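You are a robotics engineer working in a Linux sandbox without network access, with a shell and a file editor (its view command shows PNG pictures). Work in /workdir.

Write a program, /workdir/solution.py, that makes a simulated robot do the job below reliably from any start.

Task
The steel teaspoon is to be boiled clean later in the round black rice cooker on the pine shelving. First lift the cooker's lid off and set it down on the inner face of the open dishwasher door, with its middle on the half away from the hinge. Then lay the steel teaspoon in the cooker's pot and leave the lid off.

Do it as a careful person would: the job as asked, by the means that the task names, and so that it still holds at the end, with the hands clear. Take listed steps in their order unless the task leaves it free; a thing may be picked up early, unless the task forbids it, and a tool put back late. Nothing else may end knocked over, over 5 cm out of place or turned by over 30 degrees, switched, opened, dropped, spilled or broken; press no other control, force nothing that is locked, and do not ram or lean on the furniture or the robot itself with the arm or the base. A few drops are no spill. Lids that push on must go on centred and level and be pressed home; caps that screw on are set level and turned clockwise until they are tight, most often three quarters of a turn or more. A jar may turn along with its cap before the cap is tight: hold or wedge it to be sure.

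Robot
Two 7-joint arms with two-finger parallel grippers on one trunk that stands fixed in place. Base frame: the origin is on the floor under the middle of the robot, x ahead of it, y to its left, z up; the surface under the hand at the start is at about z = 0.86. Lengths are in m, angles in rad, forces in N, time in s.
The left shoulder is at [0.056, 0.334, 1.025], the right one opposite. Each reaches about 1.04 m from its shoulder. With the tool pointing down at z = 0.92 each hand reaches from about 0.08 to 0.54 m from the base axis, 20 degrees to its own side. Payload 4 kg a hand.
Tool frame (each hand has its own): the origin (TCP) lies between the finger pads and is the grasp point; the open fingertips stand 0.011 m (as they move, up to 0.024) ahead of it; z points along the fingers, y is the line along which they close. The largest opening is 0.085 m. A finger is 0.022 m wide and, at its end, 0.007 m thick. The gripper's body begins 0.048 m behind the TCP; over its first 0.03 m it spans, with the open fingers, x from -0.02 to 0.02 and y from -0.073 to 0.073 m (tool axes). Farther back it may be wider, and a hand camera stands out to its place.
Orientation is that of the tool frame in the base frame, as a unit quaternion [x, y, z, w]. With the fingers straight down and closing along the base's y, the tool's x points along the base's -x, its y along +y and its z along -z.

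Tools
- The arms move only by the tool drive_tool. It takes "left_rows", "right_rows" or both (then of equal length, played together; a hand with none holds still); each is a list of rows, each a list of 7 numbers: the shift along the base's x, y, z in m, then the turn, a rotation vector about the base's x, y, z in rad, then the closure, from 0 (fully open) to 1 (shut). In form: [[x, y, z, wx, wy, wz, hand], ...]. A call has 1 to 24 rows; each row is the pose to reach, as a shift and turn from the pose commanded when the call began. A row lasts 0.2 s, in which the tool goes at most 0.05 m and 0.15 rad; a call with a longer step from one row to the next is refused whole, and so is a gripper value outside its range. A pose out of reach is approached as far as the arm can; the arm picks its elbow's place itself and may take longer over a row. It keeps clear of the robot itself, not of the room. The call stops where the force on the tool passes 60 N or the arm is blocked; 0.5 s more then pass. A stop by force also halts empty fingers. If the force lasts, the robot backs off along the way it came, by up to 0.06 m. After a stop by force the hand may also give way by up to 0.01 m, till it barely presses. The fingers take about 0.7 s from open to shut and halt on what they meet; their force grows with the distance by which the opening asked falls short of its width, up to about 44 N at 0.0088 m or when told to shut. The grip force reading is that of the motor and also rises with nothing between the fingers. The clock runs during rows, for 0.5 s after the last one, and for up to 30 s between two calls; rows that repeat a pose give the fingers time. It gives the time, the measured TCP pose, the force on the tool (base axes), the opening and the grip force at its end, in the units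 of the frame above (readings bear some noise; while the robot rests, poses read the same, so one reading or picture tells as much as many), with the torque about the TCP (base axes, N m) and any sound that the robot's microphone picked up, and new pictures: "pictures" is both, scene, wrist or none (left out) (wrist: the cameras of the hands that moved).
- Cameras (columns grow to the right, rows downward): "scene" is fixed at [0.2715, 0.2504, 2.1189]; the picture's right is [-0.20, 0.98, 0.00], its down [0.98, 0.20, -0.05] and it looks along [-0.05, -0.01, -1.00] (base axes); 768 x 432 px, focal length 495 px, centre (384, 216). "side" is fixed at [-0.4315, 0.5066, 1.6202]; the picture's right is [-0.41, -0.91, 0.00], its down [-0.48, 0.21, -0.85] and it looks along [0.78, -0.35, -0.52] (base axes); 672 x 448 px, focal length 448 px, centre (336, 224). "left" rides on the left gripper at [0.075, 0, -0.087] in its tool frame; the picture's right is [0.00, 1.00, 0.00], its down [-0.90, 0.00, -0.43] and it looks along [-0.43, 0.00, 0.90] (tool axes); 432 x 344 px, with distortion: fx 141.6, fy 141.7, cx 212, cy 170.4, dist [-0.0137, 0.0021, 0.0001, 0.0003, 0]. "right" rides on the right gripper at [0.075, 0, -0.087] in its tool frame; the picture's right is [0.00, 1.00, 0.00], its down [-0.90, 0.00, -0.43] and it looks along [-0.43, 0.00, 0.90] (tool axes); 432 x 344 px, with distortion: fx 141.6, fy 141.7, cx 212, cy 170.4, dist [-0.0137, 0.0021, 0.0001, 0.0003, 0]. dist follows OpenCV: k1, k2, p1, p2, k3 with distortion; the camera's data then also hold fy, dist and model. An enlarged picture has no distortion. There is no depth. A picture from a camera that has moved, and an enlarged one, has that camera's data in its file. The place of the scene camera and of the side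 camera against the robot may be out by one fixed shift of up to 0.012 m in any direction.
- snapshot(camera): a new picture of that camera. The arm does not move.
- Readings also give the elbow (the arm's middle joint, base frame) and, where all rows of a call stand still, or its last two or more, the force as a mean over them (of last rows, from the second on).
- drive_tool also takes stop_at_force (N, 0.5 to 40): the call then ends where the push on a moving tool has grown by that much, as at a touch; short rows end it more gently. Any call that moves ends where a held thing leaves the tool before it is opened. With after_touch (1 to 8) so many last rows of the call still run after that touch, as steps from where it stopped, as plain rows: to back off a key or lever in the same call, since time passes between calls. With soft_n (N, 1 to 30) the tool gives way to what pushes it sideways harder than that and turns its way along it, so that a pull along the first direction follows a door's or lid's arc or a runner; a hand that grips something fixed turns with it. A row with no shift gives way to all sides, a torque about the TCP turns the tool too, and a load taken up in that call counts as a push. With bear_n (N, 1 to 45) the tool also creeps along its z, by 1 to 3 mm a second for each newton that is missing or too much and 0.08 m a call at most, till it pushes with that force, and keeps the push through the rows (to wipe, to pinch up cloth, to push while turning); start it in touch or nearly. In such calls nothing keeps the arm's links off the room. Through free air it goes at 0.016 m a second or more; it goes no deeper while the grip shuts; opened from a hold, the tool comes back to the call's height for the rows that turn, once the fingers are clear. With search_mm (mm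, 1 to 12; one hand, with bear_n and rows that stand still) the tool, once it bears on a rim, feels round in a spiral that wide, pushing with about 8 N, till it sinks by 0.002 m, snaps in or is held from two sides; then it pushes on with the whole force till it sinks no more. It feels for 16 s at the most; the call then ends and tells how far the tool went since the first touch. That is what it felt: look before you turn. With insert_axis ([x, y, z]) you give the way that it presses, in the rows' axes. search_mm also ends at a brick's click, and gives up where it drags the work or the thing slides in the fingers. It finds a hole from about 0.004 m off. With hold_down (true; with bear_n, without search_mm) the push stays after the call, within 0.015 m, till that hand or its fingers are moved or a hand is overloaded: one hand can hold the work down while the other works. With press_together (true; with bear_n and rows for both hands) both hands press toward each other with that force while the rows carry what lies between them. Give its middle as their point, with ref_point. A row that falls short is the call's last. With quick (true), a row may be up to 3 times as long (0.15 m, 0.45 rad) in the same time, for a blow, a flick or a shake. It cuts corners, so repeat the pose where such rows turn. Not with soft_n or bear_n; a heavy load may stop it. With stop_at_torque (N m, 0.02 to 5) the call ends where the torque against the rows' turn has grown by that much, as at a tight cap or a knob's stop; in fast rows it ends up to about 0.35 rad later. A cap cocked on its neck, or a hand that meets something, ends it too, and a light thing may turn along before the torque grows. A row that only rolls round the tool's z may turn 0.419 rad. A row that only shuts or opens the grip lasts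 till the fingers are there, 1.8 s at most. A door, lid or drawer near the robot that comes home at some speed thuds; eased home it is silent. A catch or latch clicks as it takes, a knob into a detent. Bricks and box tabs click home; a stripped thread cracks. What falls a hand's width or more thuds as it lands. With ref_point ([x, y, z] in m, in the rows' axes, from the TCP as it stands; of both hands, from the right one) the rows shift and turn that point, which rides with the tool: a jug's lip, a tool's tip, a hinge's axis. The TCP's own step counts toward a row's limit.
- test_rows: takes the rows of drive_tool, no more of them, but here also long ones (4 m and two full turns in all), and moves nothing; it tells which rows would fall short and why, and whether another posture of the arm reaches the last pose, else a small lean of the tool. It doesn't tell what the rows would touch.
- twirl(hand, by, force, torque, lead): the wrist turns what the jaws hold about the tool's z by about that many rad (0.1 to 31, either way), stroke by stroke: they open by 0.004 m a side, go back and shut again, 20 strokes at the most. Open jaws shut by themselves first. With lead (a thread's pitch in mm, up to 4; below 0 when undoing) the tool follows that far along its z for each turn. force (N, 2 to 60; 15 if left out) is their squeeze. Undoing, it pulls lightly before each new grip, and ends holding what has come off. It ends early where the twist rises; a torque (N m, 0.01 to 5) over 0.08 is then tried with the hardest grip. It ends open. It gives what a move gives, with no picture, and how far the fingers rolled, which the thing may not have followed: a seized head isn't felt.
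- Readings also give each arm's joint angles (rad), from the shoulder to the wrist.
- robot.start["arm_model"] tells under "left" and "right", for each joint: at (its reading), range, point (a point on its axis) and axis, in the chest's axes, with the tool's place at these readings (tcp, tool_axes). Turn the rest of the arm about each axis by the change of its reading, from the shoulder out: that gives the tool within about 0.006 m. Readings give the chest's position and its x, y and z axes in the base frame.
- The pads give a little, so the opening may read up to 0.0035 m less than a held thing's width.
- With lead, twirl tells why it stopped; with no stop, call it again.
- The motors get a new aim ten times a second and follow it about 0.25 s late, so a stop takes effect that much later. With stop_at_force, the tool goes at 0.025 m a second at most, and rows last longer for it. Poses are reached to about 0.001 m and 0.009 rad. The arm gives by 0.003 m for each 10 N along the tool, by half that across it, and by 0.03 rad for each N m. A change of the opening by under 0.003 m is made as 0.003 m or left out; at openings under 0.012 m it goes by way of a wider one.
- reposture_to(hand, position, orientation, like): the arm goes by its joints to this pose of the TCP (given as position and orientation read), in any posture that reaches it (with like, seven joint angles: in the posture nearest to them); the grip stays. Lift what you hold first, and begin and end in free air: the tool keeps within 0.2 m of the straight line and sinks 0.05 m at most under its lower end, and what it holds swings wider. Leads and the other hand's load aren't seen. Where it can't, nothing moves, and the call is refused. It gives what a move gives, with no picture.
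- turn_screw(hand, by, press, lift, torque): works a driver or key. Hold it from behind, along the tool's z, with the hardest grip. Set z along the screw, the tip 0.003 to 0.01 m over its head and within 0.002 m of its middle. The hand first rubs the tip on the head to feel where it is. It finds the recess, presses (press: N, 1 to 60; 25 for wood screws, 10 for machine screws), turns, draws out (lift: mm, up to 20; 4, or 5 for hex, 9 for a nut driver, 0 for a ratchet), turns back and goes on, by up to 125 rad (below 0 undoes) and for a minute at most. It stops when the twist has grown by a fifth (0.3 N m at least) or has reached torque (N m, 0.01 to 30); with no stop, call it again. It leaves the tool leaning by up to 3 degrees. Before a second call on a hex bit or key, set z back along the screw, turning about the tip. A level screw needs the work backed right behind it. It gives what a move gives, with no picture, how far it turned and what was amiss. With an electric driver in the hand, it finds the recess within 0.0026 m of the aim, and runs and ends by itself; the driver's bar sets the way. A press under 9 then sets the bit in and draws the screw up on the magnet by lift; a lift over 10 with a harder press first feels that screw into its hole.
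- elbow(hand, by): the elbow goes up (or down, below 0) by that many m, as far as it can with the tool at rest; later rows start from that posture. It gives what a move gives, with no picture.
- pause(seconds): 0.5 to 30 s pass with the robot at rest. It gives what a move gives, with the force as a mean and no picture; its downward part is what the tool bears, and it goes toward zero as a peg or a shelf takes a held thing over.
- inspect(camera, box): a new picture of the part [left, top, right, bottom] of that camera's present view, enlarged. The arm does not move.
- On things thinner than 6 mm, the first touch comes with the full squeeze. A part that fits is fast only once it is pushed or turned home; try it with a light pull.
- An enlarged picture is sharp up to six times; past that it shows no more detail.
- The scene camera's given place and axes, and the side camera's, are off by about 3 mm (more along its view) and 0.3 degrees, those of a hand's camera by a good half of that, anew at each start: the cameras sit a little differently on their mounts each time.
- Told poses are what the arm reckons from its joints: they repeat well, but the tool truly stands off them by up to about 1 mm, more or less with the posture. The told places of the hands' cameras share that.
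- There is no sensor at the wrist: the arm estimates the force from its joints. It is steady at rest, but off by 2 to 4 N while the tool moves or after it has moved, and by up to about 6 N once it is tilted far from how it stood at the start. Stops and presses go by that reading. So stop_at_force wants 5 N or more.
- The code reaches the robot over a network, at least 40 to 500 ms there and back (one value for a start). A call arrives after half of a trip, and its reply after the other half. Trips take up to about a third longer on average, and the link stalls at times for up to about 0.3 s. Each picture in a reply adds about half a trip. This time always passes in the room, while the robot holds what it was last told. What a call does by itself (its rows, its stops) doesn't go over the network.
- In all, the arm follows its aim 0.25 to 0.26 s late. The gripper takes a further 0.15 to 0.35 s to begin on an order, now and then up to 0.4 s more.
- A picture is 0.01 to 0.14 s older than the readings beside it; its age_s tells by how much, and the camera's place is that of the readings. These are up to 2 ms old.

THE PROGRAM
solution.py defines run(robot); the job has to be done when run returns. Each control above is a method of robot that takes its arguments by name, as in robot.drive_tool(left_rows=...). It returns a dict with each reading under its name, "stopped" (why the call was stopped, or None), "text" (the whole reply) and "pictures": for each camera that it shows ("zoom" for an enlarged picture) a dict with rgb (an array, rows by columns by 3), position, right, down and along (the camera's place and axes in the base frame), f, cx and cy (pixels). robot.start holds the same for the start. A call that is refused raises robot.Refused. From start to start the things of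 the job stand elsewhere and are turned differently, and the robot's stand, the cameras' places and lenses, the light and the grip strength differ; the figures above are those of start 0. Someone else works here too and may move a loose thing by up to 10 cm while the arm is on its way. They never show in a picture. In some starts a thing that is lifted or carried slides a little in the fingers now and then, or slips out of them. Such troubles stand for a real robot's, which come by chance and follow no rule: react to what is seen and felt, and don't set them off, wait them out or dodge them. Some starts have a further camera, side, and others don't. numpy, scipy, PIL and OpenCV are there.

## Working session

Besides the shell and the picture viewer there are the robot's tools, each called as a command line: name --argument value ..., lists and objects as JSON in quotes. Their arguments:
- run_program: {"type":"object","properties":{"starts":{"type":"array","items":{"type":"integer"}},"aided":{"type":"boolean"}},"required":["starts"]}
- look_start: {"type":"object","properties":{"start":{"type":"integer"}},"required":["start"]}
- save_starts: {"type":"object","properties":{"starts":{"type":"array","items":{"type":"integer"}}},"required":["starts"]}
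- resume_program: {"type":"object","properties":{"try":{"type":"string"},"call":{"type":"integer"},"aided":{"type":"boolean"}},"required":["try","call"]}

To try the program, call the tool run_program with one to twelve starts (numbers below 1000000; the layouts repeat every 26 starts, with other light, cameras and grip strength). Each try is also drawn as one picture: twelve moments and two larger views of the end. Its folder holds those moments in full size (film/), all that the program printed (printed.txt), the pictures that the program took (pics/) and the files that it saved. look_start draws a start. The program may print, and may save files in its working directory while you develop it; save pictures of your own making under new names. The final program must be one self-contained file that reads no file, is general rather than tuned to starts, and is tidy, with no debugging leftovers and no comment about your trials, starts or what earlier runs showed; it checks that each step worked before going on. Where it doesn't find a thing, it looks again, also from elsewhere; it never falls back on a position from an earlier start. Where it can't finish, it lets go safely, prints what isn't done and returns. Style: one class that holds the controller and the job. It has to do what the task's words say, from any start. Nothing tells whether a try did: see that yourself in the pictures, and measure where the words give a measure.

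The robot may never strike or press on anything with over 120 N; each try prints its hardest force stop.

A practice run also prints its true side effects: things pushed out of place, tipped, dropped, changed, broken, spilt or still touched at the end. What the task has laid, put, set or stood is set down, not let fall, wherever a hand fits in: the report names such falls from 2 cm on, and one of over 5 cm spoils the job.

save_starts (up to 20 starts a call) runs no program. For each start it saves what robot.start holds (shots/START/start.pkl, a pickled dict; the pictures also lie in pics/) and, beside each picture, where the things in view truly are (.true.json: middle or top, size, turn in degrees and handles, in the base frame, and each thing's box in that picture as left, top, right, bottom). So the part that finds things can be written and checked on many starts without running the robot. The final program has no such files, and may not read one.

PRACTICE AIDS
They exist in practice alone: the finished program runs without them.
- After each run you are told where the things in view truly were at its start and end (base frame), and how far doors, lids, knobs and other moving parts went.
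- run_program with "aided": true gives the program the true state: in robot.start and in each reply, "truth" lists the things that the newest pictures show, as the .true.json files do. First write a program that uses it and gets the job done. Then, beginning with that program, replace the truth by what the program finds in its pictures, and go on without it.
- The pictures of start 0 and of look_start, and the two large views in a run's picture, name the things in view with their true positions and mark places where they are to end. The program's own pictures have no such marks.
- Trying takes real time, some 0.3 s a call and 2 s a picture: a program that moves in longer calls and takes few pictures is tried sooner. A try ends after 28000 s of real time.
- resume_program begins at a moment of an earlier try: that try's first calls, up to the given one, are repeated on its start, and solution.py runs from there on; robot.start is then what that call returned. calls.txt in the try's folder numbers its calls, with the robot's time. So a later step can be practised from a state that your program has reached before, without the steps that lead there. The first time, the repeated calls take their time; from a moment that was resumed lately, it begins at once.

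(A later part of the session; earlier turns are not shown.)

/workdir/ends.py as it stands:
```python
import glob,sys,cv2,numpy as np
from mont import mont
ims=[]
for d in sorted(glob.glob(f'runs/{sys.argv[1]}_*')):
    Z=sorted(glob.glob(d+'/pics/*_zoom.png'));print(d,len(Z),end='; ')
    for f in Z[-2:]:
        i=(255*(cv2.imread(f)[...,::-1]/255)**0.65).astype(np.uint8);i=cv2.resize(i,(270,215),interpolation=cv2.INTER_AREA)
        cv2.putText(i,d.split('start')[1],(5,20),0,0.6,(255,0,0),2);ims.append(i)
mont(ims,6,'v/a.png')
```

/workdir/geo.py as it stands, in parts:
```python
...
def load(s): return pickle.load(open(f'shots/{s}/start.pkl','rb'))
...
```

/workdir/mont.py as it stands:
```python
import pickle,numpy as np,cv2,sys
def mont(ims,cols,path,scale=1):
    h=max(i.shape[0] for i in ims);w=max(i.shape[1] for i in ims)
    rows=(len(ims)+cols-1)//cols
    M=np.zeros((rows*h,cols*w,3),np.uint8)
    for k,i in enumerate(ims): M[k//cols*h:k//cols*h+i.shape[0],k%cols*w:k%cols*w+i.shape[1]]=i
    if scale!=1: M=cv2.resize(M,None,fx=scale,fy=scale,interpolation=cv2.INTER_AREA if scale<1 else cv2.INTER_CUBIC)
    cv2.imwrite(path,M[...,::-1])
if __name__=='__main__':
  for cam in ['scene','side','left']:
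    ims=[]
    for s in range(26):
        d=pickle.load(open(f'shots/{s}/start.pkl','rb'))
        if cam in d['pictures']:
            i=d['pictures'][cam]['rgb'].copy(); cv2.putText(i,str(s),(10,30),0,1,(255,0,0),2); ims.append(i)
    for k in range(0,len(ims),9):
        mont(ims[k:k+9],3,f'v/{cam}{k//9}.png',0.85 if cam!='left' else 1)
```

```bash
cd /workdir && cmp solution.py main_v5.py && echo same && python3 ends.py 018 && python3 -m py_compile solution.py && wc -l solution.py && grep -nE "open\(|truth|pickle|np\.load|imread" solution.py; ls runs/018; for d in runs/018/*/; do echo "== $d"; cat $d/printed.txt; done
```

```text
same
runs/018_start26001 13; runs/018_start26003 18; runs/018_start26005 13; runs/018_start26007 13; runs/018_start26009 13; runs/018_start26011 18; runs/018_start520013 15; runs/018_start520015 13; runs/018_start520016 13; runs/018_start520018 13; runs/018_start520023 16; runs/018_start520024 13; 859 solution.py
== runs/018/*/ls: cannot access 'runs/018': No such file or directory
cat: 'runs/018/*//printed.txt': No such file or directory
```

View /workdir/v/a.png

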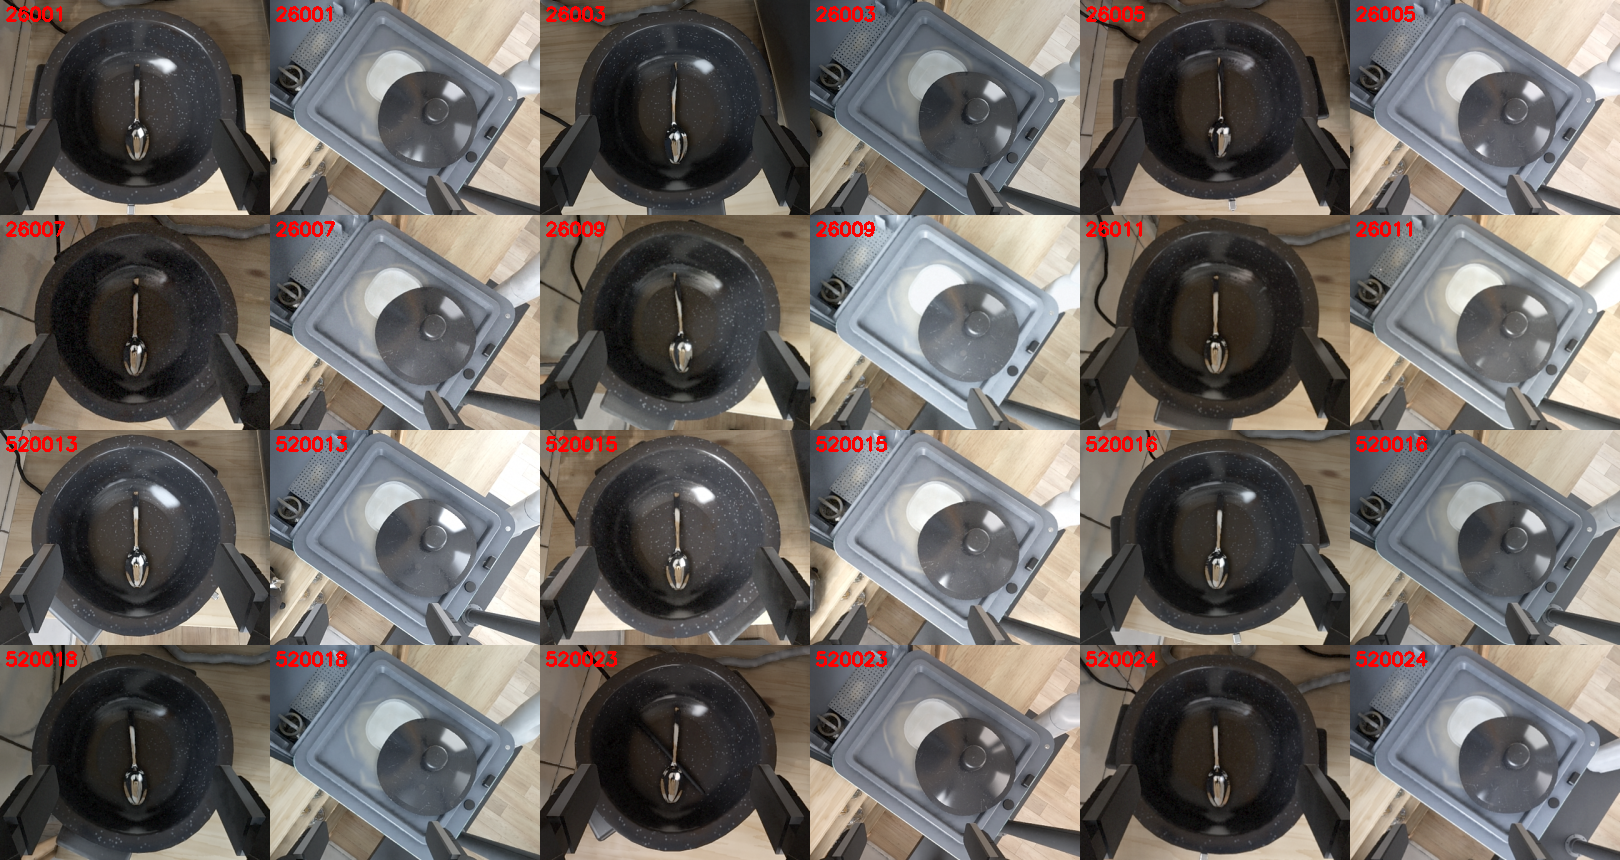

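```bash
cd /workdir && for d in runs/017_* runs/018_*; do echo "== $d: $(wc -l < $d/calls.txt) calls: $(cat $d/printed.txt | tr '\n' '|' | cut -c1-200)"; done; ls runs/018_start26003; head -c 6000 runs/018_start26003/calls.txt
```

```text
== runs/017_start78: 99 calls: Done: the lid is on the dishwasher door and the teaspoon is in the pot.|
== runs/017_start80: 89 calls: Done: the lid is on the dishwasher door and the teaspoon is in the pot.|
== runs/017_start82: 70 calls: Done: the lid is on the dishwasher door and the teaspoon is in the pot.|
== runs/017_start84: 72 calls: Done: the lid is on the dishwasher door and the teaspoon is in the pot.|
== runs/017_start86: 69 calls: Done: the lid is on the dishwasher door and the teaspoon is in the pot.|
== runs/017_start88: 80 calls: Done: the lid is on the dishwasher door and the teaspoon is in the pot.|
== runs/017_start90: 68 calls: Done: the lid is on the dishwasher door and the teaspoon is in the pot.|
== runs/017_start92: 78 calls: Done: the lid is on the dishwasher door and the teaspoon is in the pot.|
== runs/017_start95: 73 calls: Done: the lid is on the dishwasher door and the teaspoon is in the pot.|
== runs/017_start99: 84 calls: Done: the lid is on the dishwasher door and the teaspoon is in the pot.|
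== runs/018_start26001: 69 calls: Done: the lid is on the dishwasher door and the teaspoon is in the pot.|
== runs/018_start26003: 92 calls: Done: the lid is on the dishwasher door and the teaspoon is in the pot.|
== runs/018_start26005: 69 calls: Done: the lid is on the dishwasher door and the teaspoon is in the pot.|
== runs/018_start26007: 71 calls: Done: the lid is on the dishwasher door and the teaspoon is in the pot.|
== runs/018_start26009: 65 calls: Done: the lid is on the dishwasher door and the teaspoon is in the pot.|
== runs/018_start26011: 97 calls: Done: the lid is on the dishwasher door and the teaspoon is in the pot.|
== runs/018_start520013: 84 calls: Done: the lid is on the dishwasher door and the teaspoon is in the pot.|
== runs/018_start520015: 68 calls: Done: the lid is on the dishwasher door and the teaspoon is in the pot.|
== runs/018_start520016: 74 calls: Done: the lid is on the dishwasher door and the teaspoon is in the pot.|
== runs/018_start520018: 71 calls: Done: the lid is on the dishwasher door and the teaspoon is in the pot.|
== runs/018_start520023: 91 calls: Done: the lid is on the dishwasher door and the teaspoon is in the pot.|
== runs/018_start520024: 75 calls: Done: the lid is on the dishwasher door and the teaspoon is in the pot.|
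calls.txt
film
film.png
pics
printed.txt
solution.py
1 8.2 s reposture_to
2 8.6 s snapshot
3 11.8 s drive_tool
4 12.3 s snapshot
5 15.6 s drive_tool
6 17.1 s drive_tool
7 17.4 s inspect
8 19.8 s drive_tool
9 20.2 s inspect
10 21.6 s drive_tool
11 26.1 s drive_tool
12 28.5 s drive_tool
13 30.1 s drive_tool
14 35.8 s drive_tool
15 37.1 s drive_tool
16 42.0 s drive_tool
17 43.9 s drive_tool
18 45.2 s drive_tool
19 47.0 s drive_tool
20 47.4 s inspect
21 50.5 s drive_tool
22 52.0 s drive_tool
23 52.4 s inspect
24 54.3 s drive_tool
25 55.5 s drive_tool
26 58.8 s drive_tool
27 59.2 s inspect
28 63.6 s drive_tool
29 64.2 s inspect
30 67.1 s drive_tool
31 69.0 s drive_tool
32 71.8 s drive_tool
33 73.0 s drive_tool
34 77.2 s drive_tool
35 77.6 s inspect
36 83.2 s drive_tool
37 83.6 s inspect
38 85.6 s drive_tool
39 86.1 s inspect
40 89.0 s drive_tool
41 93.0 s drive_tool
42 94.7 s drive_tool
43 98.7 s drive_tool
44 101.6 s drive_tool
45 103.3 s drive_tool
46 105.2 s drive_tool
47 109.3 s drive_tool
48 110.3 s drive_tool
49 114.7 s drive_tool
50 115.0 s inspect
51 122.0 s drive_tool
52 126.1 s drive_tool
53 126.5 s inspect
54 129.2 s drive_tool
55 129.6 s inspect
56 131.8 s drive_tool
57 135.7 s drive_tool
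58 137.4 s drive_tool
59 139.2 s drive_tool
60 140.8 s drive_tool
61 143.9 s drive_tool
62 146.0 s drive_tool
63 148.5 s drive_tool
64 152.7 s drive_tool
65 156.7 s reposture_to
66 157.8 s drive_tool
67 159.0 s reposture_to
68 163.3 s drive_tool
69 163.7 s inspect
70 170.5 s drive_tool
71 173.8 s drive_tool
72 174.2 s inspect
73 176.1 s drive_tool
74 176.5 s inspect
75 178.2 s drive_tool
76 182.7 s drive_tool
77 184.4 s drive_tool
78 186.2 s drive_tool
79 191.1 s drive_tool
80 191.5 s inspect
81 194.7 s drive_tool
82 200.3 s drive_tool
83 204.9 s drive_tool
84 206.6 s drive_tool
85 209.6 s drive_tool
86 211.5 s drive_tool
87 211.9 s inspect
88 215.1 s drive_tool
89 216.2 s drive_tool
90 219.3 s drive_tool
91 219.7 s inspect
92 223.0 s drive_tool
```

```bash
cd /workdir && ls runs/018_start520023/pics runs/018_start520023/film && python3 - <<'E'
import glob
from PIL import Image, ImageDraw
fs=sorted(glob.glob('runs/018_start520023/pics/*zoom*.png'))
W,H=400,320
im=Image.new('RGB',(W*4,H*4))
for i,f in enumerate(fs):
    a=Image.open(f).convert('RGB').resize((W,H)); ImageDraw.Draw(a).text((4,4),f.split('/')[-1],fill='red'); im.paste(a,((i%4)*W,(i//4)*H))
im.save('v/b.png')
import numpy as np
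a=np.asarray(Image.open(fs[-2]).convert('RGB'))/255.
Image.fromarray((a**0.5*255).astype('uint8')).save('v/c.png')
E
```

```text
runs/018_start520023/film:
00_0s.png
01_15s.png
02_31s.png
03_44s.png
04_58s.png
05_73s.png
06_92s.png
07_108s.png
08_121s.png
09_136s.png
10_155s.png
11_172s.png

runs/018_start520023/pics:
000_left.json
000_left.png
000_right.json
000_right.png
000_scene.json
000_scene.png
000_side.json
000_side.png
003_left.json
003_left.png
005_left.json
005_left.png
009_zoom.json
009_zoom.png
011_zoom.json
011_zoom.png
025_zoom.json
025_zoom.png
029_zoom.json
029_zoom.png
034_zoom.json
034_zoom.png
038_zoom.json
038_zoom.png
040_zoom.json
040_zoom.png
058_zoom.json
058_zoom.png
062_zoom.json
062_zoom.png
064_zoom.json
064_zoom.png
082_zoom.json
082_zoom.png
086_zoom.json
086_zoom.png
088_zoom.json
088_zoom.png
096_zoom.json
096_zoom.png
104_zoom.json
104_zoom.png
111_zoom.json
111_zoom.png
```

View /workdir/v/b.png

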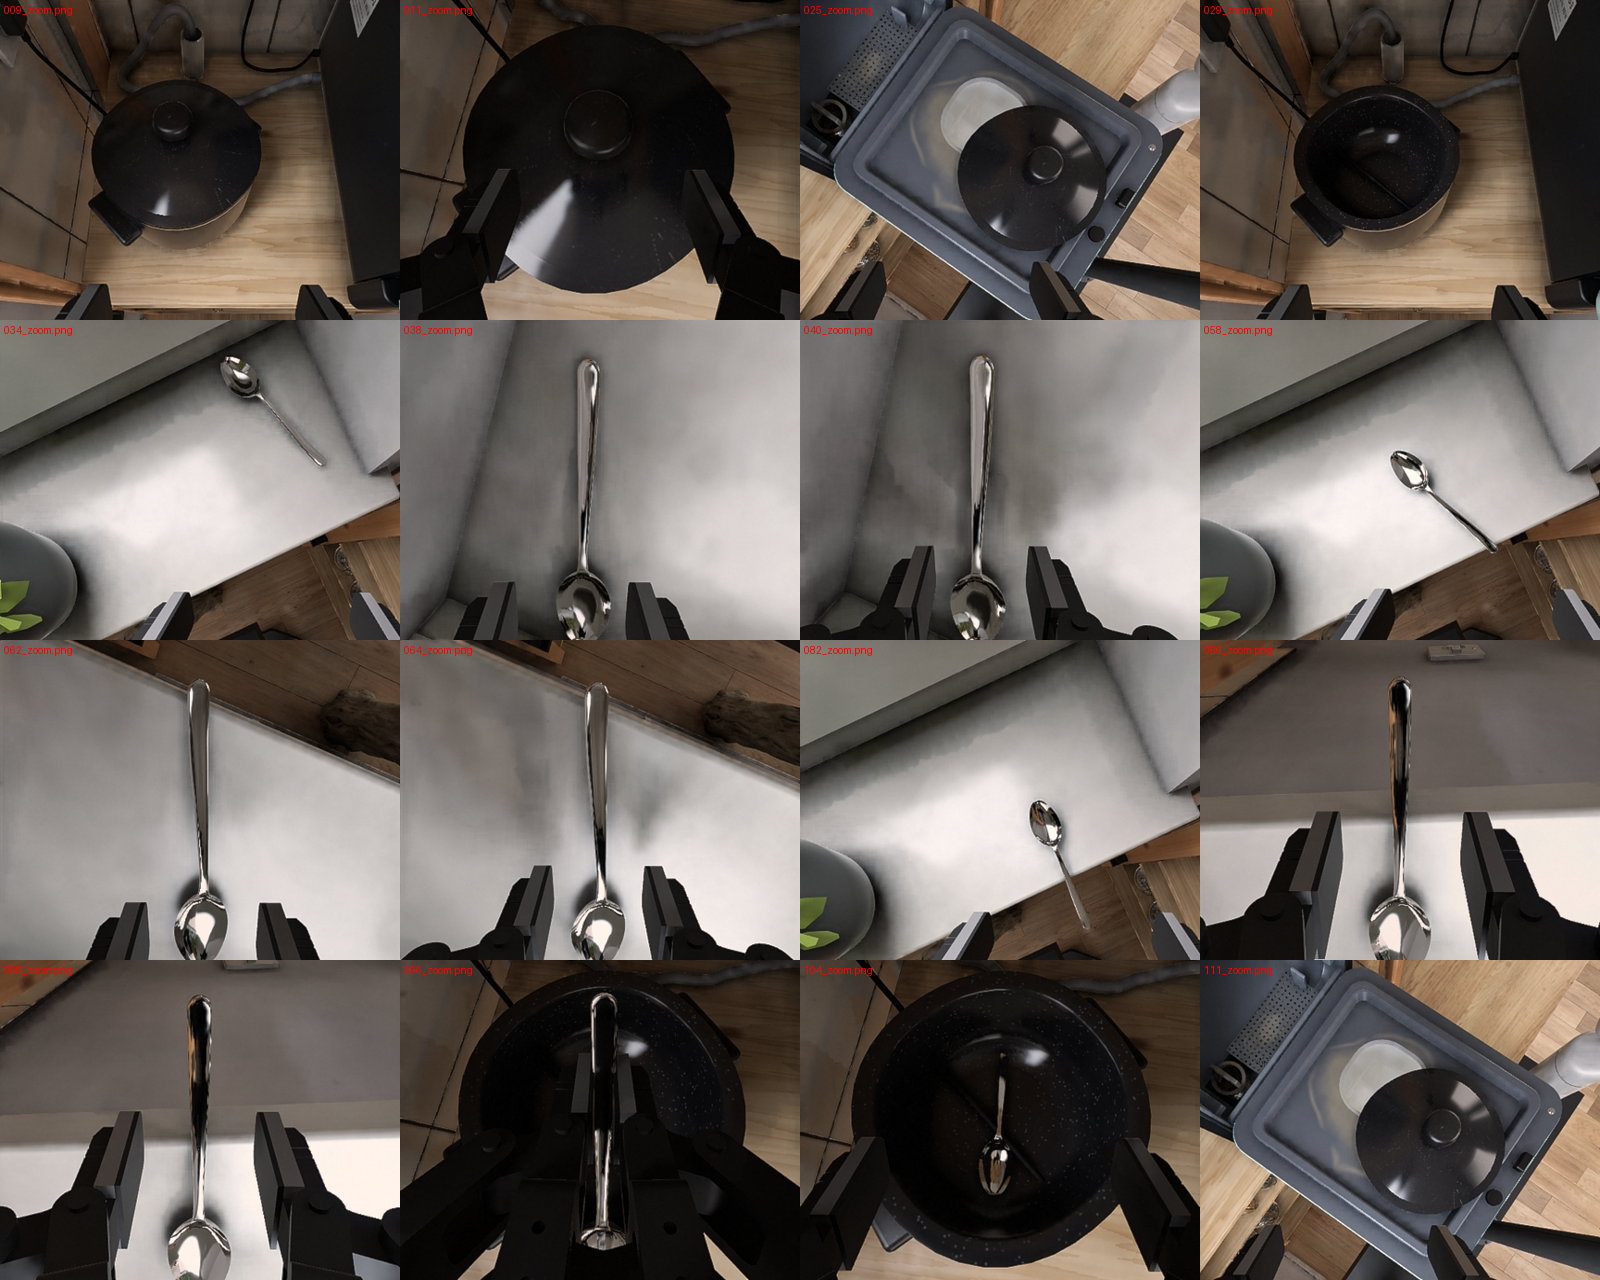

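View /workdir/v/c.png

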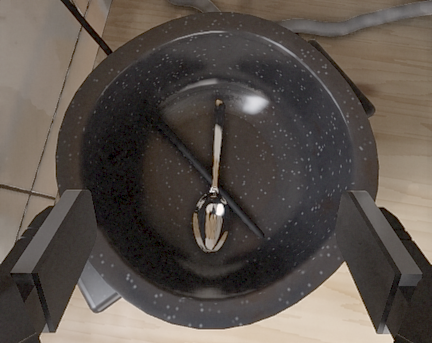

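run_program --starts '[780019,780020,780022,780025]'

```text
start 780019: the program ran to its end; ended at 145 s after 74 calls; force stops 0; side effects: none; picture: runs/019_start780019/film.png
truly, at the start (base frame, m): rice cooker lid middle [0.653, 0.337, 1.01], turned 39.0 degrees; open dishwasher door top [0.255, 0.001, 1.008], turned 0.0 degrees; teaspoon middle [0.341, 0.65, 1.085], turned 42.0 degrees; towel roll middle [0.616, -0.22, 1.051]; wooden scrubbing brush middle [0.54, -0.47, 0.907], turned 0.0 degrees; potted plant middle [0.074, 0.659, 1.185], turned 0.0 degrees; dishwasher door middle [0.331, 0.0, 0.987], turned to 89.0 degrees (shut 0.0, open 89.0); sugar jar middle [0.567, 0.362, 1.511], turned -90.0 degrees; sump cover middle [0.585, -0.027, 0.987], turned 0.0 degrees; vinegar mister middle [0.703, -0.33, 0.915], turned -70.0 degrees; rice jar middle [0.556, 0.492, 1.509], turned -90.0 degrees; lid middle [0.53, -0.122, 0.812], turned 0.0 degrees; sugar jar clip middle [0.502, 0.362, 1.585], turned to -0.0 degrees (shut 0.0, open 80.0); water mister middle [0.734, -0.379, 0.915], turned -70.0 degrees; rice jar clip middle [0.5, 0.492, 1.582], turned to -0.0 degrees (shut 0.0, open 80.0); lentils jar middle [0.583, 0.202, 1.526], turned -88.0 degrees
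truly, at the end (base frame, m): rice cooker lid middle [0.281, 0.006, 1.041], turned -17.0 degrees; open dishwasher door top [0.255, 0.001, 1.008], turned 0.0 degrees; teaspoon middle [0.656, 0.336, 0.922], turned -179.0 degrees; cooker top [0.653, 0.337, 0.915], turned 39.0 degrees; towel roll middle [0.616, -0.22, 1.051]; wooden scrubbing brush middle [0.54, -0.47, 0.907], turned 0.0 degrees; rice cooker middle [0.653, 0.337, 0.922], turned 39.0 degrees; sugar jar middle [0.567, 0.362, 1.511], turned -90.0 degrees; vinegar mister cap middle [0.703, -0.33, 0.978], turned -70.0 degrees; dishwasher door middle [0.331, 0.001, 0.987], turned to 89.0 degrees (shut 0.0, open 89.0); dishwasher filter middle [0.585, 0.091, 0.98], turned 0.0 degrees; turmeric jar clip middle [0.516, 0.293, 0.787], turned to -0.0 degrees (shut 0.0, open 80.0); rice jar middle [0.556, 0.492, 1.509], turned -90.0 degrees; sump cover middle [0.585, -0.027, 0.987], turned 0.0 degrees; vinegar mister middle [0.703, -0.33, 0.915], turned -70.0 degrees; rice cooker cord middle [0.709, 0.517, 0.931]
truly, parts that move: dishwasher door turns from 0 (shut) to 89 (open) degrees: 89 at the start, 89 to 89 on the way, 89 at the end; sugar jar clip turns from 0 (shut) to 80 (open) degrees: -0 at the start, -0 to -0 on the way, -0 at the end; rice jar clip turns from 0 (shut) to 80 (open) degrees: -0 at the start, -0 to -0 on the way, -0 at the end; water tank slides from 0 (shut) to 200 (open) mm: 0 at the start, 0 to 0 on the way, 0 at the end; herbs jar clip turns from 0 (shut) to 80 (open) degrees: -0 at the start, -0 to -0 on the way, -0 at the end; rice cooker heat dial turns from 210 (shut) to 0 (open) degrees: 210 at the start, 210 to 210 on the way, 210 at the end; turmeric jar clip turns from 0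 (shut) to 80 (open) degrees: -0 at the start, -0 to -0 on the way, -0 at the end; chickpea jar lid turns from 0 (shut) to 150 (open) degrees: -0 at the start, -0 to -0 on the way, -0 at the end
Done: the lid is on the dishwasher door and the teaspoon is in the pot.

start 780020: the program ran to its end; ended at 139 s after 71 calls; force stops 0; side effects: none; picture: runs/019_start780020/film.png
truly, at the start (base frame, m): rice cooker lid middle [0.606, 0.441, 1.01], turned 27.0 degrees; open dishwasher door top [0.205, 0.001, 1.008], turned 0.0 degrees; teaspoon middle [0.273, 0.744, 1.085], turned 129.0 degrees; towel roll middle [0.566, -0.22, 1.051]; wooden scrubbing brush middle [0.49, -0.47, 0.907], turned 0.0 degrees; vinegar mister button middle [0.653, -0.33, 0.981], slid to -0.0 (shut 0.0, open 0.004); vinegar mister cap middle [0.653, -0.33, 0.978], turned -70.0 degrees; sugar jar middle [0.517, 0.362, 1.511], turned -90.0 degrees; water mister cap middle [0.684, -0.379, 0.978], turned -70.0 degrees; rice jar middle [0.506, 0.492, 1.509], turned -90.0 degrees; vinegar mister middle [0.653, -0.33, 0.915], turned -70.0 degrees; lentils jar middle [0.533, 0.202, 1.526], turned -88.0 degrees; sugar jar clip middle [0.452, 0.362, 1.585], turned to -0.0 degrees (shut 0.0, open 80.0); sump cover middle [0.535, -0.027, 0.987], turned 0.0 degrees; dishwasher door middle [0.281, 0.0, 0.987], turned to 89.0 degrees (shut 0.0, open 89.0); water mister middle [0.684, -0.379, 0.915], turned -70.0 degrees
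truly, at the end (base frame, m): rice cooker lid middle [0.23, 0.002, 1.041], turned -47.0 degrees; open dishwasher door top [0.205, 0.001, 1.008], turned 0.0 degrees; teaspoon middle [0.609, 0.441, 0.922], turned -171.0 degrees; towel roll middle [0.566, -0.22, 1.051]; wooden scrubbing brush middle [0.49, -0.47, 0.907], turned 0.0 degrees; vinegar mister cap middle [0.653, -0.33, 0.978], turned -70.0 degrees; water mister cap middle [0.684, -0.379, 0.978], turned -70.0 degrees; rice cooker middle [0.606, 0.441, 0.922], turned 27.0 degrees; sugar jar middle [0.517, 0.362, 1.511], turned -90.0 degrees; vinegar mister middle [0.653, -0.33, 0.915], turned -70.0 degrees; sump cover middle [0.535, -0.027, 0.987], turned 0.0 degrees; dishwasher door middle [0.281, 0.001, 0.987], turned to 89.0 degrees (shut 0.0, open 89.0); turmeric jar lid middle [0.501, 0.313, 0.809], turned to -0.0 degrees (shut 0.0, open 150.0); dishwasher filter middle [0.535, 0.091, 0.98], turned 0.0 degrees; water mister middle [0.684, -0.379, 0.915], turned -70.0 degrees; rice cooker heat dial middle [0.655, 0.343, 0.912], turned to 210.0 degrees (shut 210.0, open 0.0)
truly, parts that move: vinegar mister button slides from 0 (shut) to 4 (open) mm: -0 at the start, -0 to -0 on the way, -0 at the end; sugar jar clip turns from 0 (shut) to 80 (open) degrees: -0 at the start, -0 to -0 on the way, -0 at the end; dishwasher door turns from 0 (shut) to 89 (open) degrees: 89 at the start, 89 to 89 on the way, 89 at the end; tub light button slides from 0 (shut) to 2 (open) mm: -0 at the start, -0 to -0 on the way, -0 at the end; turmeric jar lid turns from 0 (shut) to 150 (open) degrees: -0 at the start, -0 to -0 on the way, -0 at the end; rice cooker heat dial turns from 210 (shut) to 0 (open) degrees: 210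 at the start, 210 to 210 on the way, 210 at the end; herbs jar lid turns from 0 (shut) to 150 (open) degrees: -0 at the start, -0 to -0 on the way, -0 at the end; water tank slides from 0 (shut) to 200 (open) mm: 0 at the start, 0 to 0 on the way, 0 at the end
Done: the lid is on the dishwasher door and the teaspoon is in the pot.

start 780022: the program ran to its end; ended at 162 s after 71 calls; force stops 0; side effects: none; picture: runs/019_start780022/film.png
truly, at the start (base frame, m): rice cooker lid middle [0.613, 0.414, 1.01], turned -2.0 degrees; open dishwasher door top [0.205, -0.049, 1.008], turned 0.0 degrees; teaspoon middle [0.26, 0.697, 1.085], turned 104.0 degrees; towel roll middle [0.566, -0.27, 1.051]; sugar jar middle [0.517, 0.312, 1.511], turned -90.0 degrees; vinegar mister cap middle [0.653, -0.38, 0.978], turned -70.0 degrees; wooden scrubbing brush middle [0.49, -0.52, 0.907], turned 0.0 degrees; rice jar middle [0.506, 0.442, 1.509], turned -90.0 degrees; dishwasher door middle [0.281, -0.05, 0.987], turned to 89.0 degrees (shut 0.0, open 89.0); sump cover middle [0.535, -0.077, 0.987], turned 0.0 degrees; water mister cap middle [0.684, -0.429, 0.978], turned -70.0 degrees; lentils jar middle [0.533, 0.152, 1.526], turned -88.0 degrees; vinegar mister middle [0.653, -0.38, 0.915], turned -70.0 degrees; sugar jar clip middle [0.452, 0.312, 1.585], turned to -0.0 degrees (shut 0.0, open 80.0); lid middle [0.48, -0.172, 0.812], turned 0.0 degrees; rice jar clip middle [0.45, 0.442, 1.582], turned to -0.0 degrees (shut 0.0, open 80.0)
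truly, at the end (base frame, m): rice cooker lid middle [0.227, -0.038, 1.041], turned -80.0 degrees; open dishwasher door top [0.205, -0.049, 1.008], turned 0.0 degrees; teaspoon middle [0.615, 0.413, 0.922], turned -171.0 degrees; cooker top [0.613, 0.414, 0.915], turned -2.0 degrees; towel roll middle [0.566, -0.27, 1.051]; vinegar mister button middle [0.653, -0.38, 0.981], slid to -0.0 (shut 0.0, open 0.004); vinegar mister cap middle [0.653, -0.38, 0.978], turned -70.0 degrees; wooden scrubbing brush middle [0.49, -0.52, 0.907], turned 0.0 degrees; dishwasher door middle [0.281, -0.049, 0.987], turned to 89.0 degrees (shut 0.0, open 89.0); sump cover middle [0.535, -0.077, 0.987], turned 0.0 degrees; rice cooker heat dial middle [0.608, 0.304, 0.912], turned to 210.0 degrees (shut 210.0, open 0.0); water mister cap middle [0.684, -0.429, 0.978], turned -70.0 degrees; sugar jar middle [0.517, 0.312, 1.511], turned -90.0 degrees; vinegar mister middle [0.653, -0.38, 0.915], turned -70.0 degrees; rice cooker middle [0.613, 0.414, 0.922], turned -2.0 degrees; lid middle [0.48, -0.172, 0.812], turned 0.0 degrees
truly, parts that move: dishwasher door turns from 0 (shut) to 89 (open) degrees: 89 at the start, 89 to 89 on the way, 89 at the end; sugar jar clip turns from 0 (shut) to 80 (open) degrees: -0 at the start, -0 to -0 on the way, -0 at the end; rice jar clip turns from 0 (shut) to 80 (open) degrees: -0 at the start, -0 to -0 on the way, -0 at the end; water tank slides from 0 (shut) to 200 (open) mm: 0 at the start, 0 to 0 on the way, 0 at the end; rice cooker heat dial turns from 210 (shut) to 0 (open) degrees: 210 at the start, 210 to 210 on the way, 210 at the end; turmeric jar clip turns from 0 (shut) to 80 (open) degrees: -0 at the start, -0 to -0 on the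 way, -0 at the end; vinegar mister button slides from 0 (shut) to 4 (open) mm: -0 at the start, -0 to -0 on the way, -0 at the end
Done: the lid is on the dishwasher door and the teaspoon is in the pot.

start 780025: the program ran to its end; ended at 243 s after 102 calls; force stops 0; side effects: none; picture: runs/019_start780025/film.png
truly, at the start (base frame, m): rice cooker lid middle [0.584, 0.367, 1.01], turned 37.0 degrees; open dishwasher door top [0.205, 0.001, 1.008], turned 0.0 degrees; teaspoon middle [0.255, 0.744, 1.085], turned -84.0 degrees; towel roll middle [0.566, -0.22, 1.051]; wooden scrubbing brush middle [0.49, -0.47, 0.907], turned 0.0 degrees; vinegar mister button middle [0.653, -0.33, 0.981], slid to -0.0 (shut 0.0, open 0.004); vinegar mister cap middle [0.653, -0.33, 0.978], turned -70.0 degrees; sugar jar middle [0.517, 0.362, 1.511], turned -90.0 degrees; water mister button middle [0.684, -0.379, 0.981], slid to -0.0 (shut 0.0, open 0.004); water mister cap middle [0.684, -0.379, 0.978], turned -70.0 degrees; soap mister cap middle [0.7, -0.322, 0.978], turned -70.0 degrees; vinegar mister middle [0.653, -0.33, 0.915], turned -70.0 degrees; rice jar middle [0.506, 0.492, 1.509], turned -90.0 degrees; sump cover middle [0.535, -0.027, 0.987], turned 0.0 degrees; dishwasher door middle [0.281, 0.0, 0.987], turned to 89.0 degrees (shut 0.0, open 89.0); water mister middle [0.684, -0.379, 0.915], turned -70.0 degrees
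truly, at the end (base frame, m): rice cooker lid middle [0.229, 0.007, 1.041], turned -18.0 degrees; open dishwasher door top [0.205, 0.001, 1.008], turned 0.0 degrees; teaspoon middle [0.588, 0.368, 0.922], turned -174.0 degrees; cooker top [0.584, 0.367, 0.915], turned 37.0 degrees; towel roll middle [0.566, -0.22, 1.051]; wooden scrubbing brush middle [0.49, -0.47, 0.907], turned 0.0 degrees; vinegar mister button middle [0.653, -0.33, 0.981], slid to -0.0 (shut 0.0, open 0.004); vinegar mister cap middle [0.653, -0.33, 0.978], turned -70.0 degrees; rice cooker middle [0.584, 0.367, 0.922], turned 37.0 degrees; water mister button middle [0.684, -0.379, 0.981], slid to -0.0 (shut 0.0, open 0.004); water mister cap middle [0.684, -0.379, 0.978], turned -70.0 degrees; sugar jar middle [0.517, 0.362, 1.511], turned -90.0 degrees; vinegar mister middle [0.653, -0.33, 0.915], turned -70.0 degrees; sump cover middle [0.535, -0.027, 0.987], turned 0.0 degrees; dishwasher door middle [0.281, 0.001, 0.987], turned to 89.0 degrees (shut 0.0, open 89.0); dishwasher filter middle [0.535, 0.091, 0.98], turned 0.0 degrees
truly, parts that move: vinegar mister button slides from 0 (shut) to 4 (open) mm: -0 at the start, -0 to -0 on the way, -0 at the end; water mister button slides from 0 (shut) to 4 (open) mm: -0 at the start, -0 to -0 on the way, -0 at the end; dishwasher door turns from 0 (shut) to 89 (open) degrees: 89 at the start, 89 to 89 on the way, 89 at the end; tub light button slides from 0 (shut) to 2 (open) mm: -0 at the start, -0 to -0 on the way, -0 at the end; rice cooker heat dial turns from 210 (shut) to 0 (open) degrees: 210 at the start, 210 to 210 on the way, 210 at the end; herbs jar lid turns from 0 (shut) to 150 (open) degrees: -0 at the start, -0 to -0 on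 the way, -0 at the end; herbs jar clip turns from 0 (shut) to 80 (open) degrees: -0 at the start, -0 to -0 on the way, -0 at the end; water tank slides from 0 (shut) to 200 (open) mm: 0 at the start, 0 to 0 on the way, 0 at the end
Done: the lid is on the dishwasher door and the teaspoon is in the pot.
```

```bash
cd /workdir && python3 ends.py 019 && python3 - <<'E'
import glob, json
from PIL import Image, ImageDraw
fs=sorted(glob.glob('runs/019_start780025/pics/*zoom*.png'))
W,H=320,256
im=Image.new('RGB',(W*5,H*((len(fs)+4)//5)))
for i,f in enumerate(fs):
    a=Image.open(f).convert('RGB').resize((W,H)); ImageDraw.Draw(a).text((4,4),f.split('/')[-1],fill='red'); im.paste(a,((i%5)*W,(i//5)*H))
im.save('v/b.png')
f=sorted(glob.glob('shots/0/**/*scene*.true.json',recursive=True))
d=json.load(open(f[0]))
d=d if isinstance(d,list) else d.get('things',d)
print()
for t in (d if isinstance(d,list) else d.items()):
    if 'door' in json.dumps(t): print(t)
E
cmp solution.py runs/019_start780025/solution.py && echo unchanged
```

```text
runs/019_start780019 13; runs/019_start780020 13; runs/019_start780022 13; runs/019_start780025 18; 
{'name': 'open dishwasher door', 'top': [0.205, -0.049, 1.008], 'size': [0.1, 0.22], 'yaw': 0.0}
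{'name': 'dishwasher door', 'centre': [0.281, -0.05, 0.987], 'handles': [[0.114, -0.044, 0.939]], 'moves': 'turns', 'axis': [0.0, -1.0, 0.0], 'pivot': [0.458, -0.049, 0.982], 'now': 89.0, 'shut_open': [0.0, 89.0], 'box': [169, 125, 346, 318]}
unchanged
```

View /workdir/v/a.png

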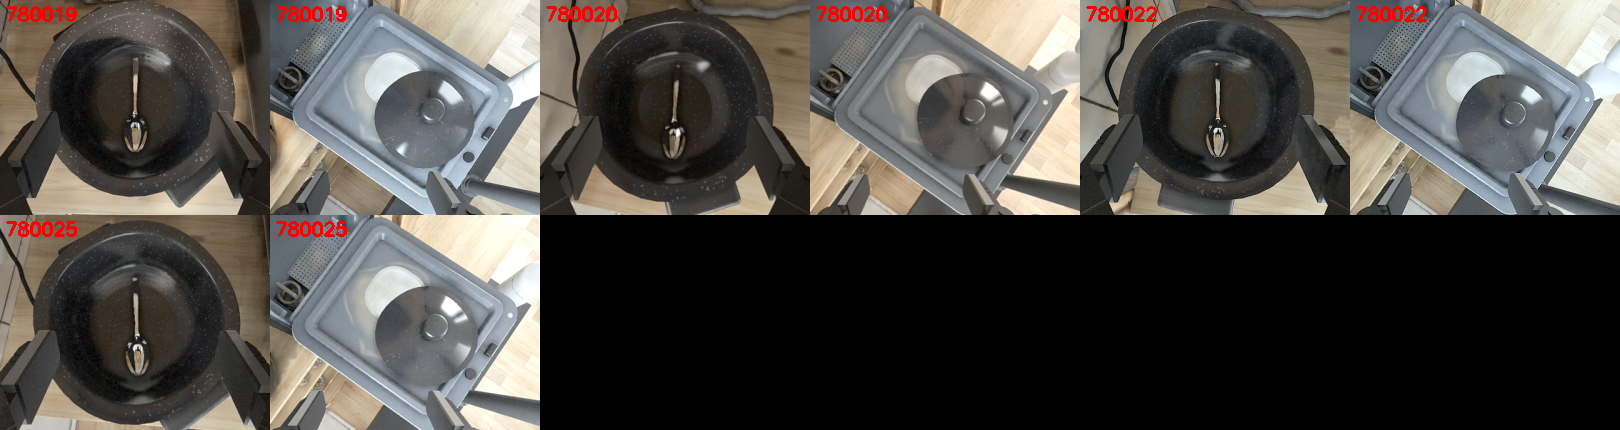

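View /workdir/v/b.png

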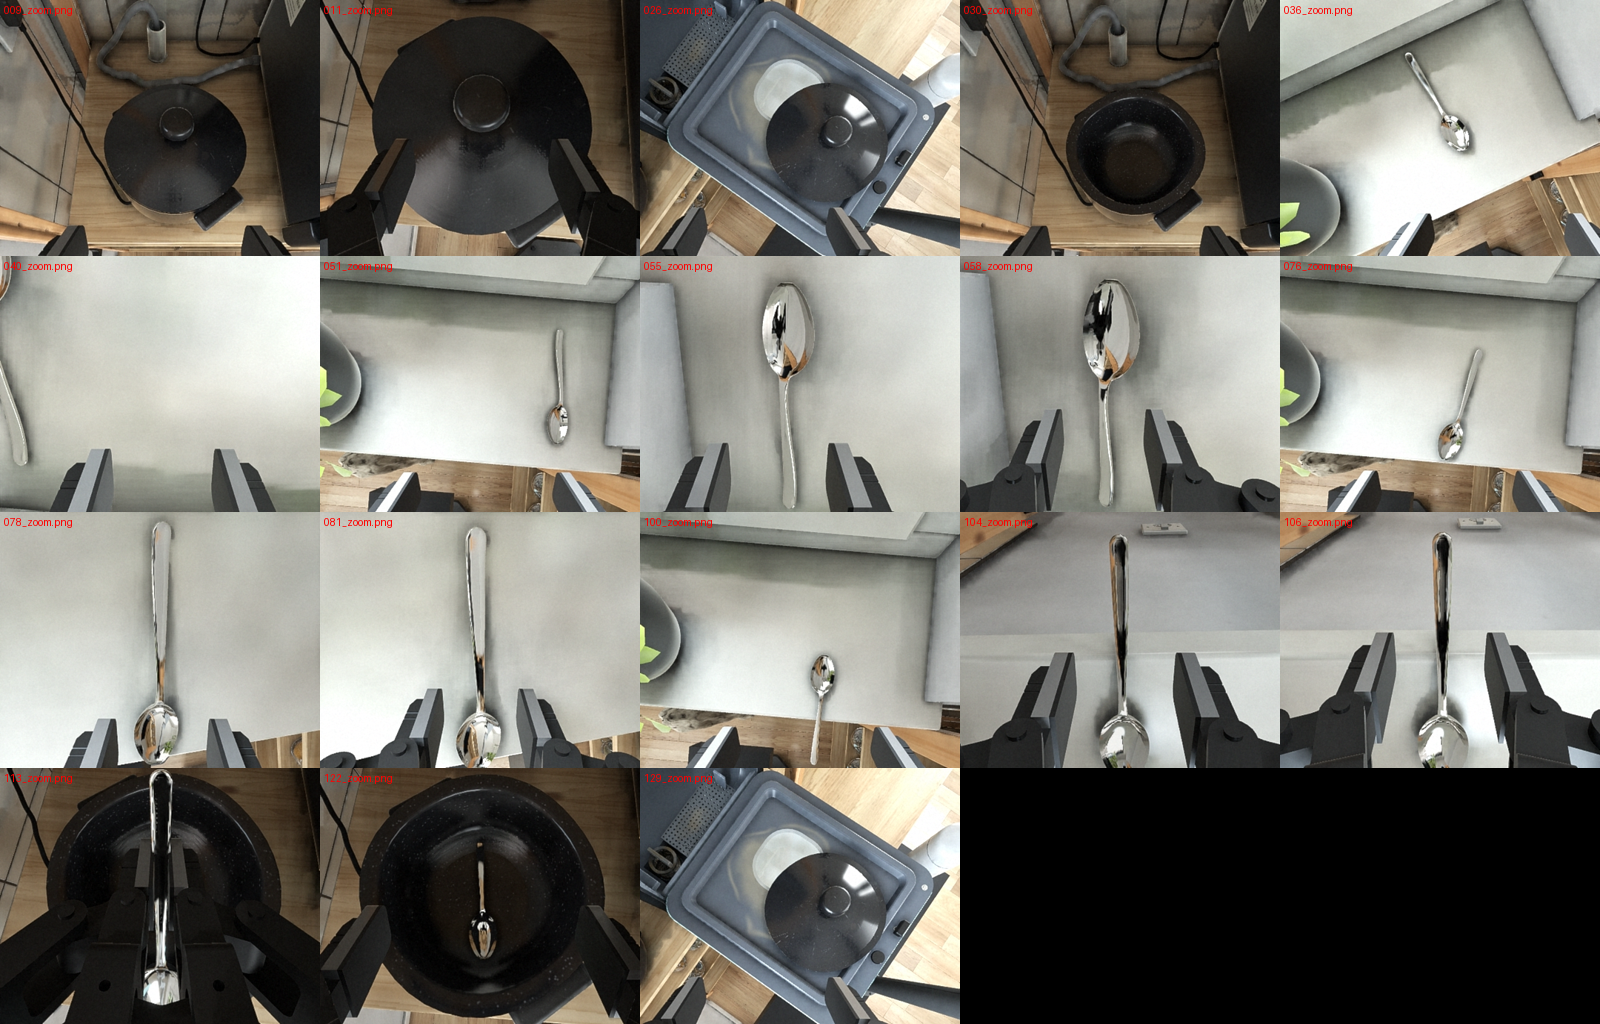

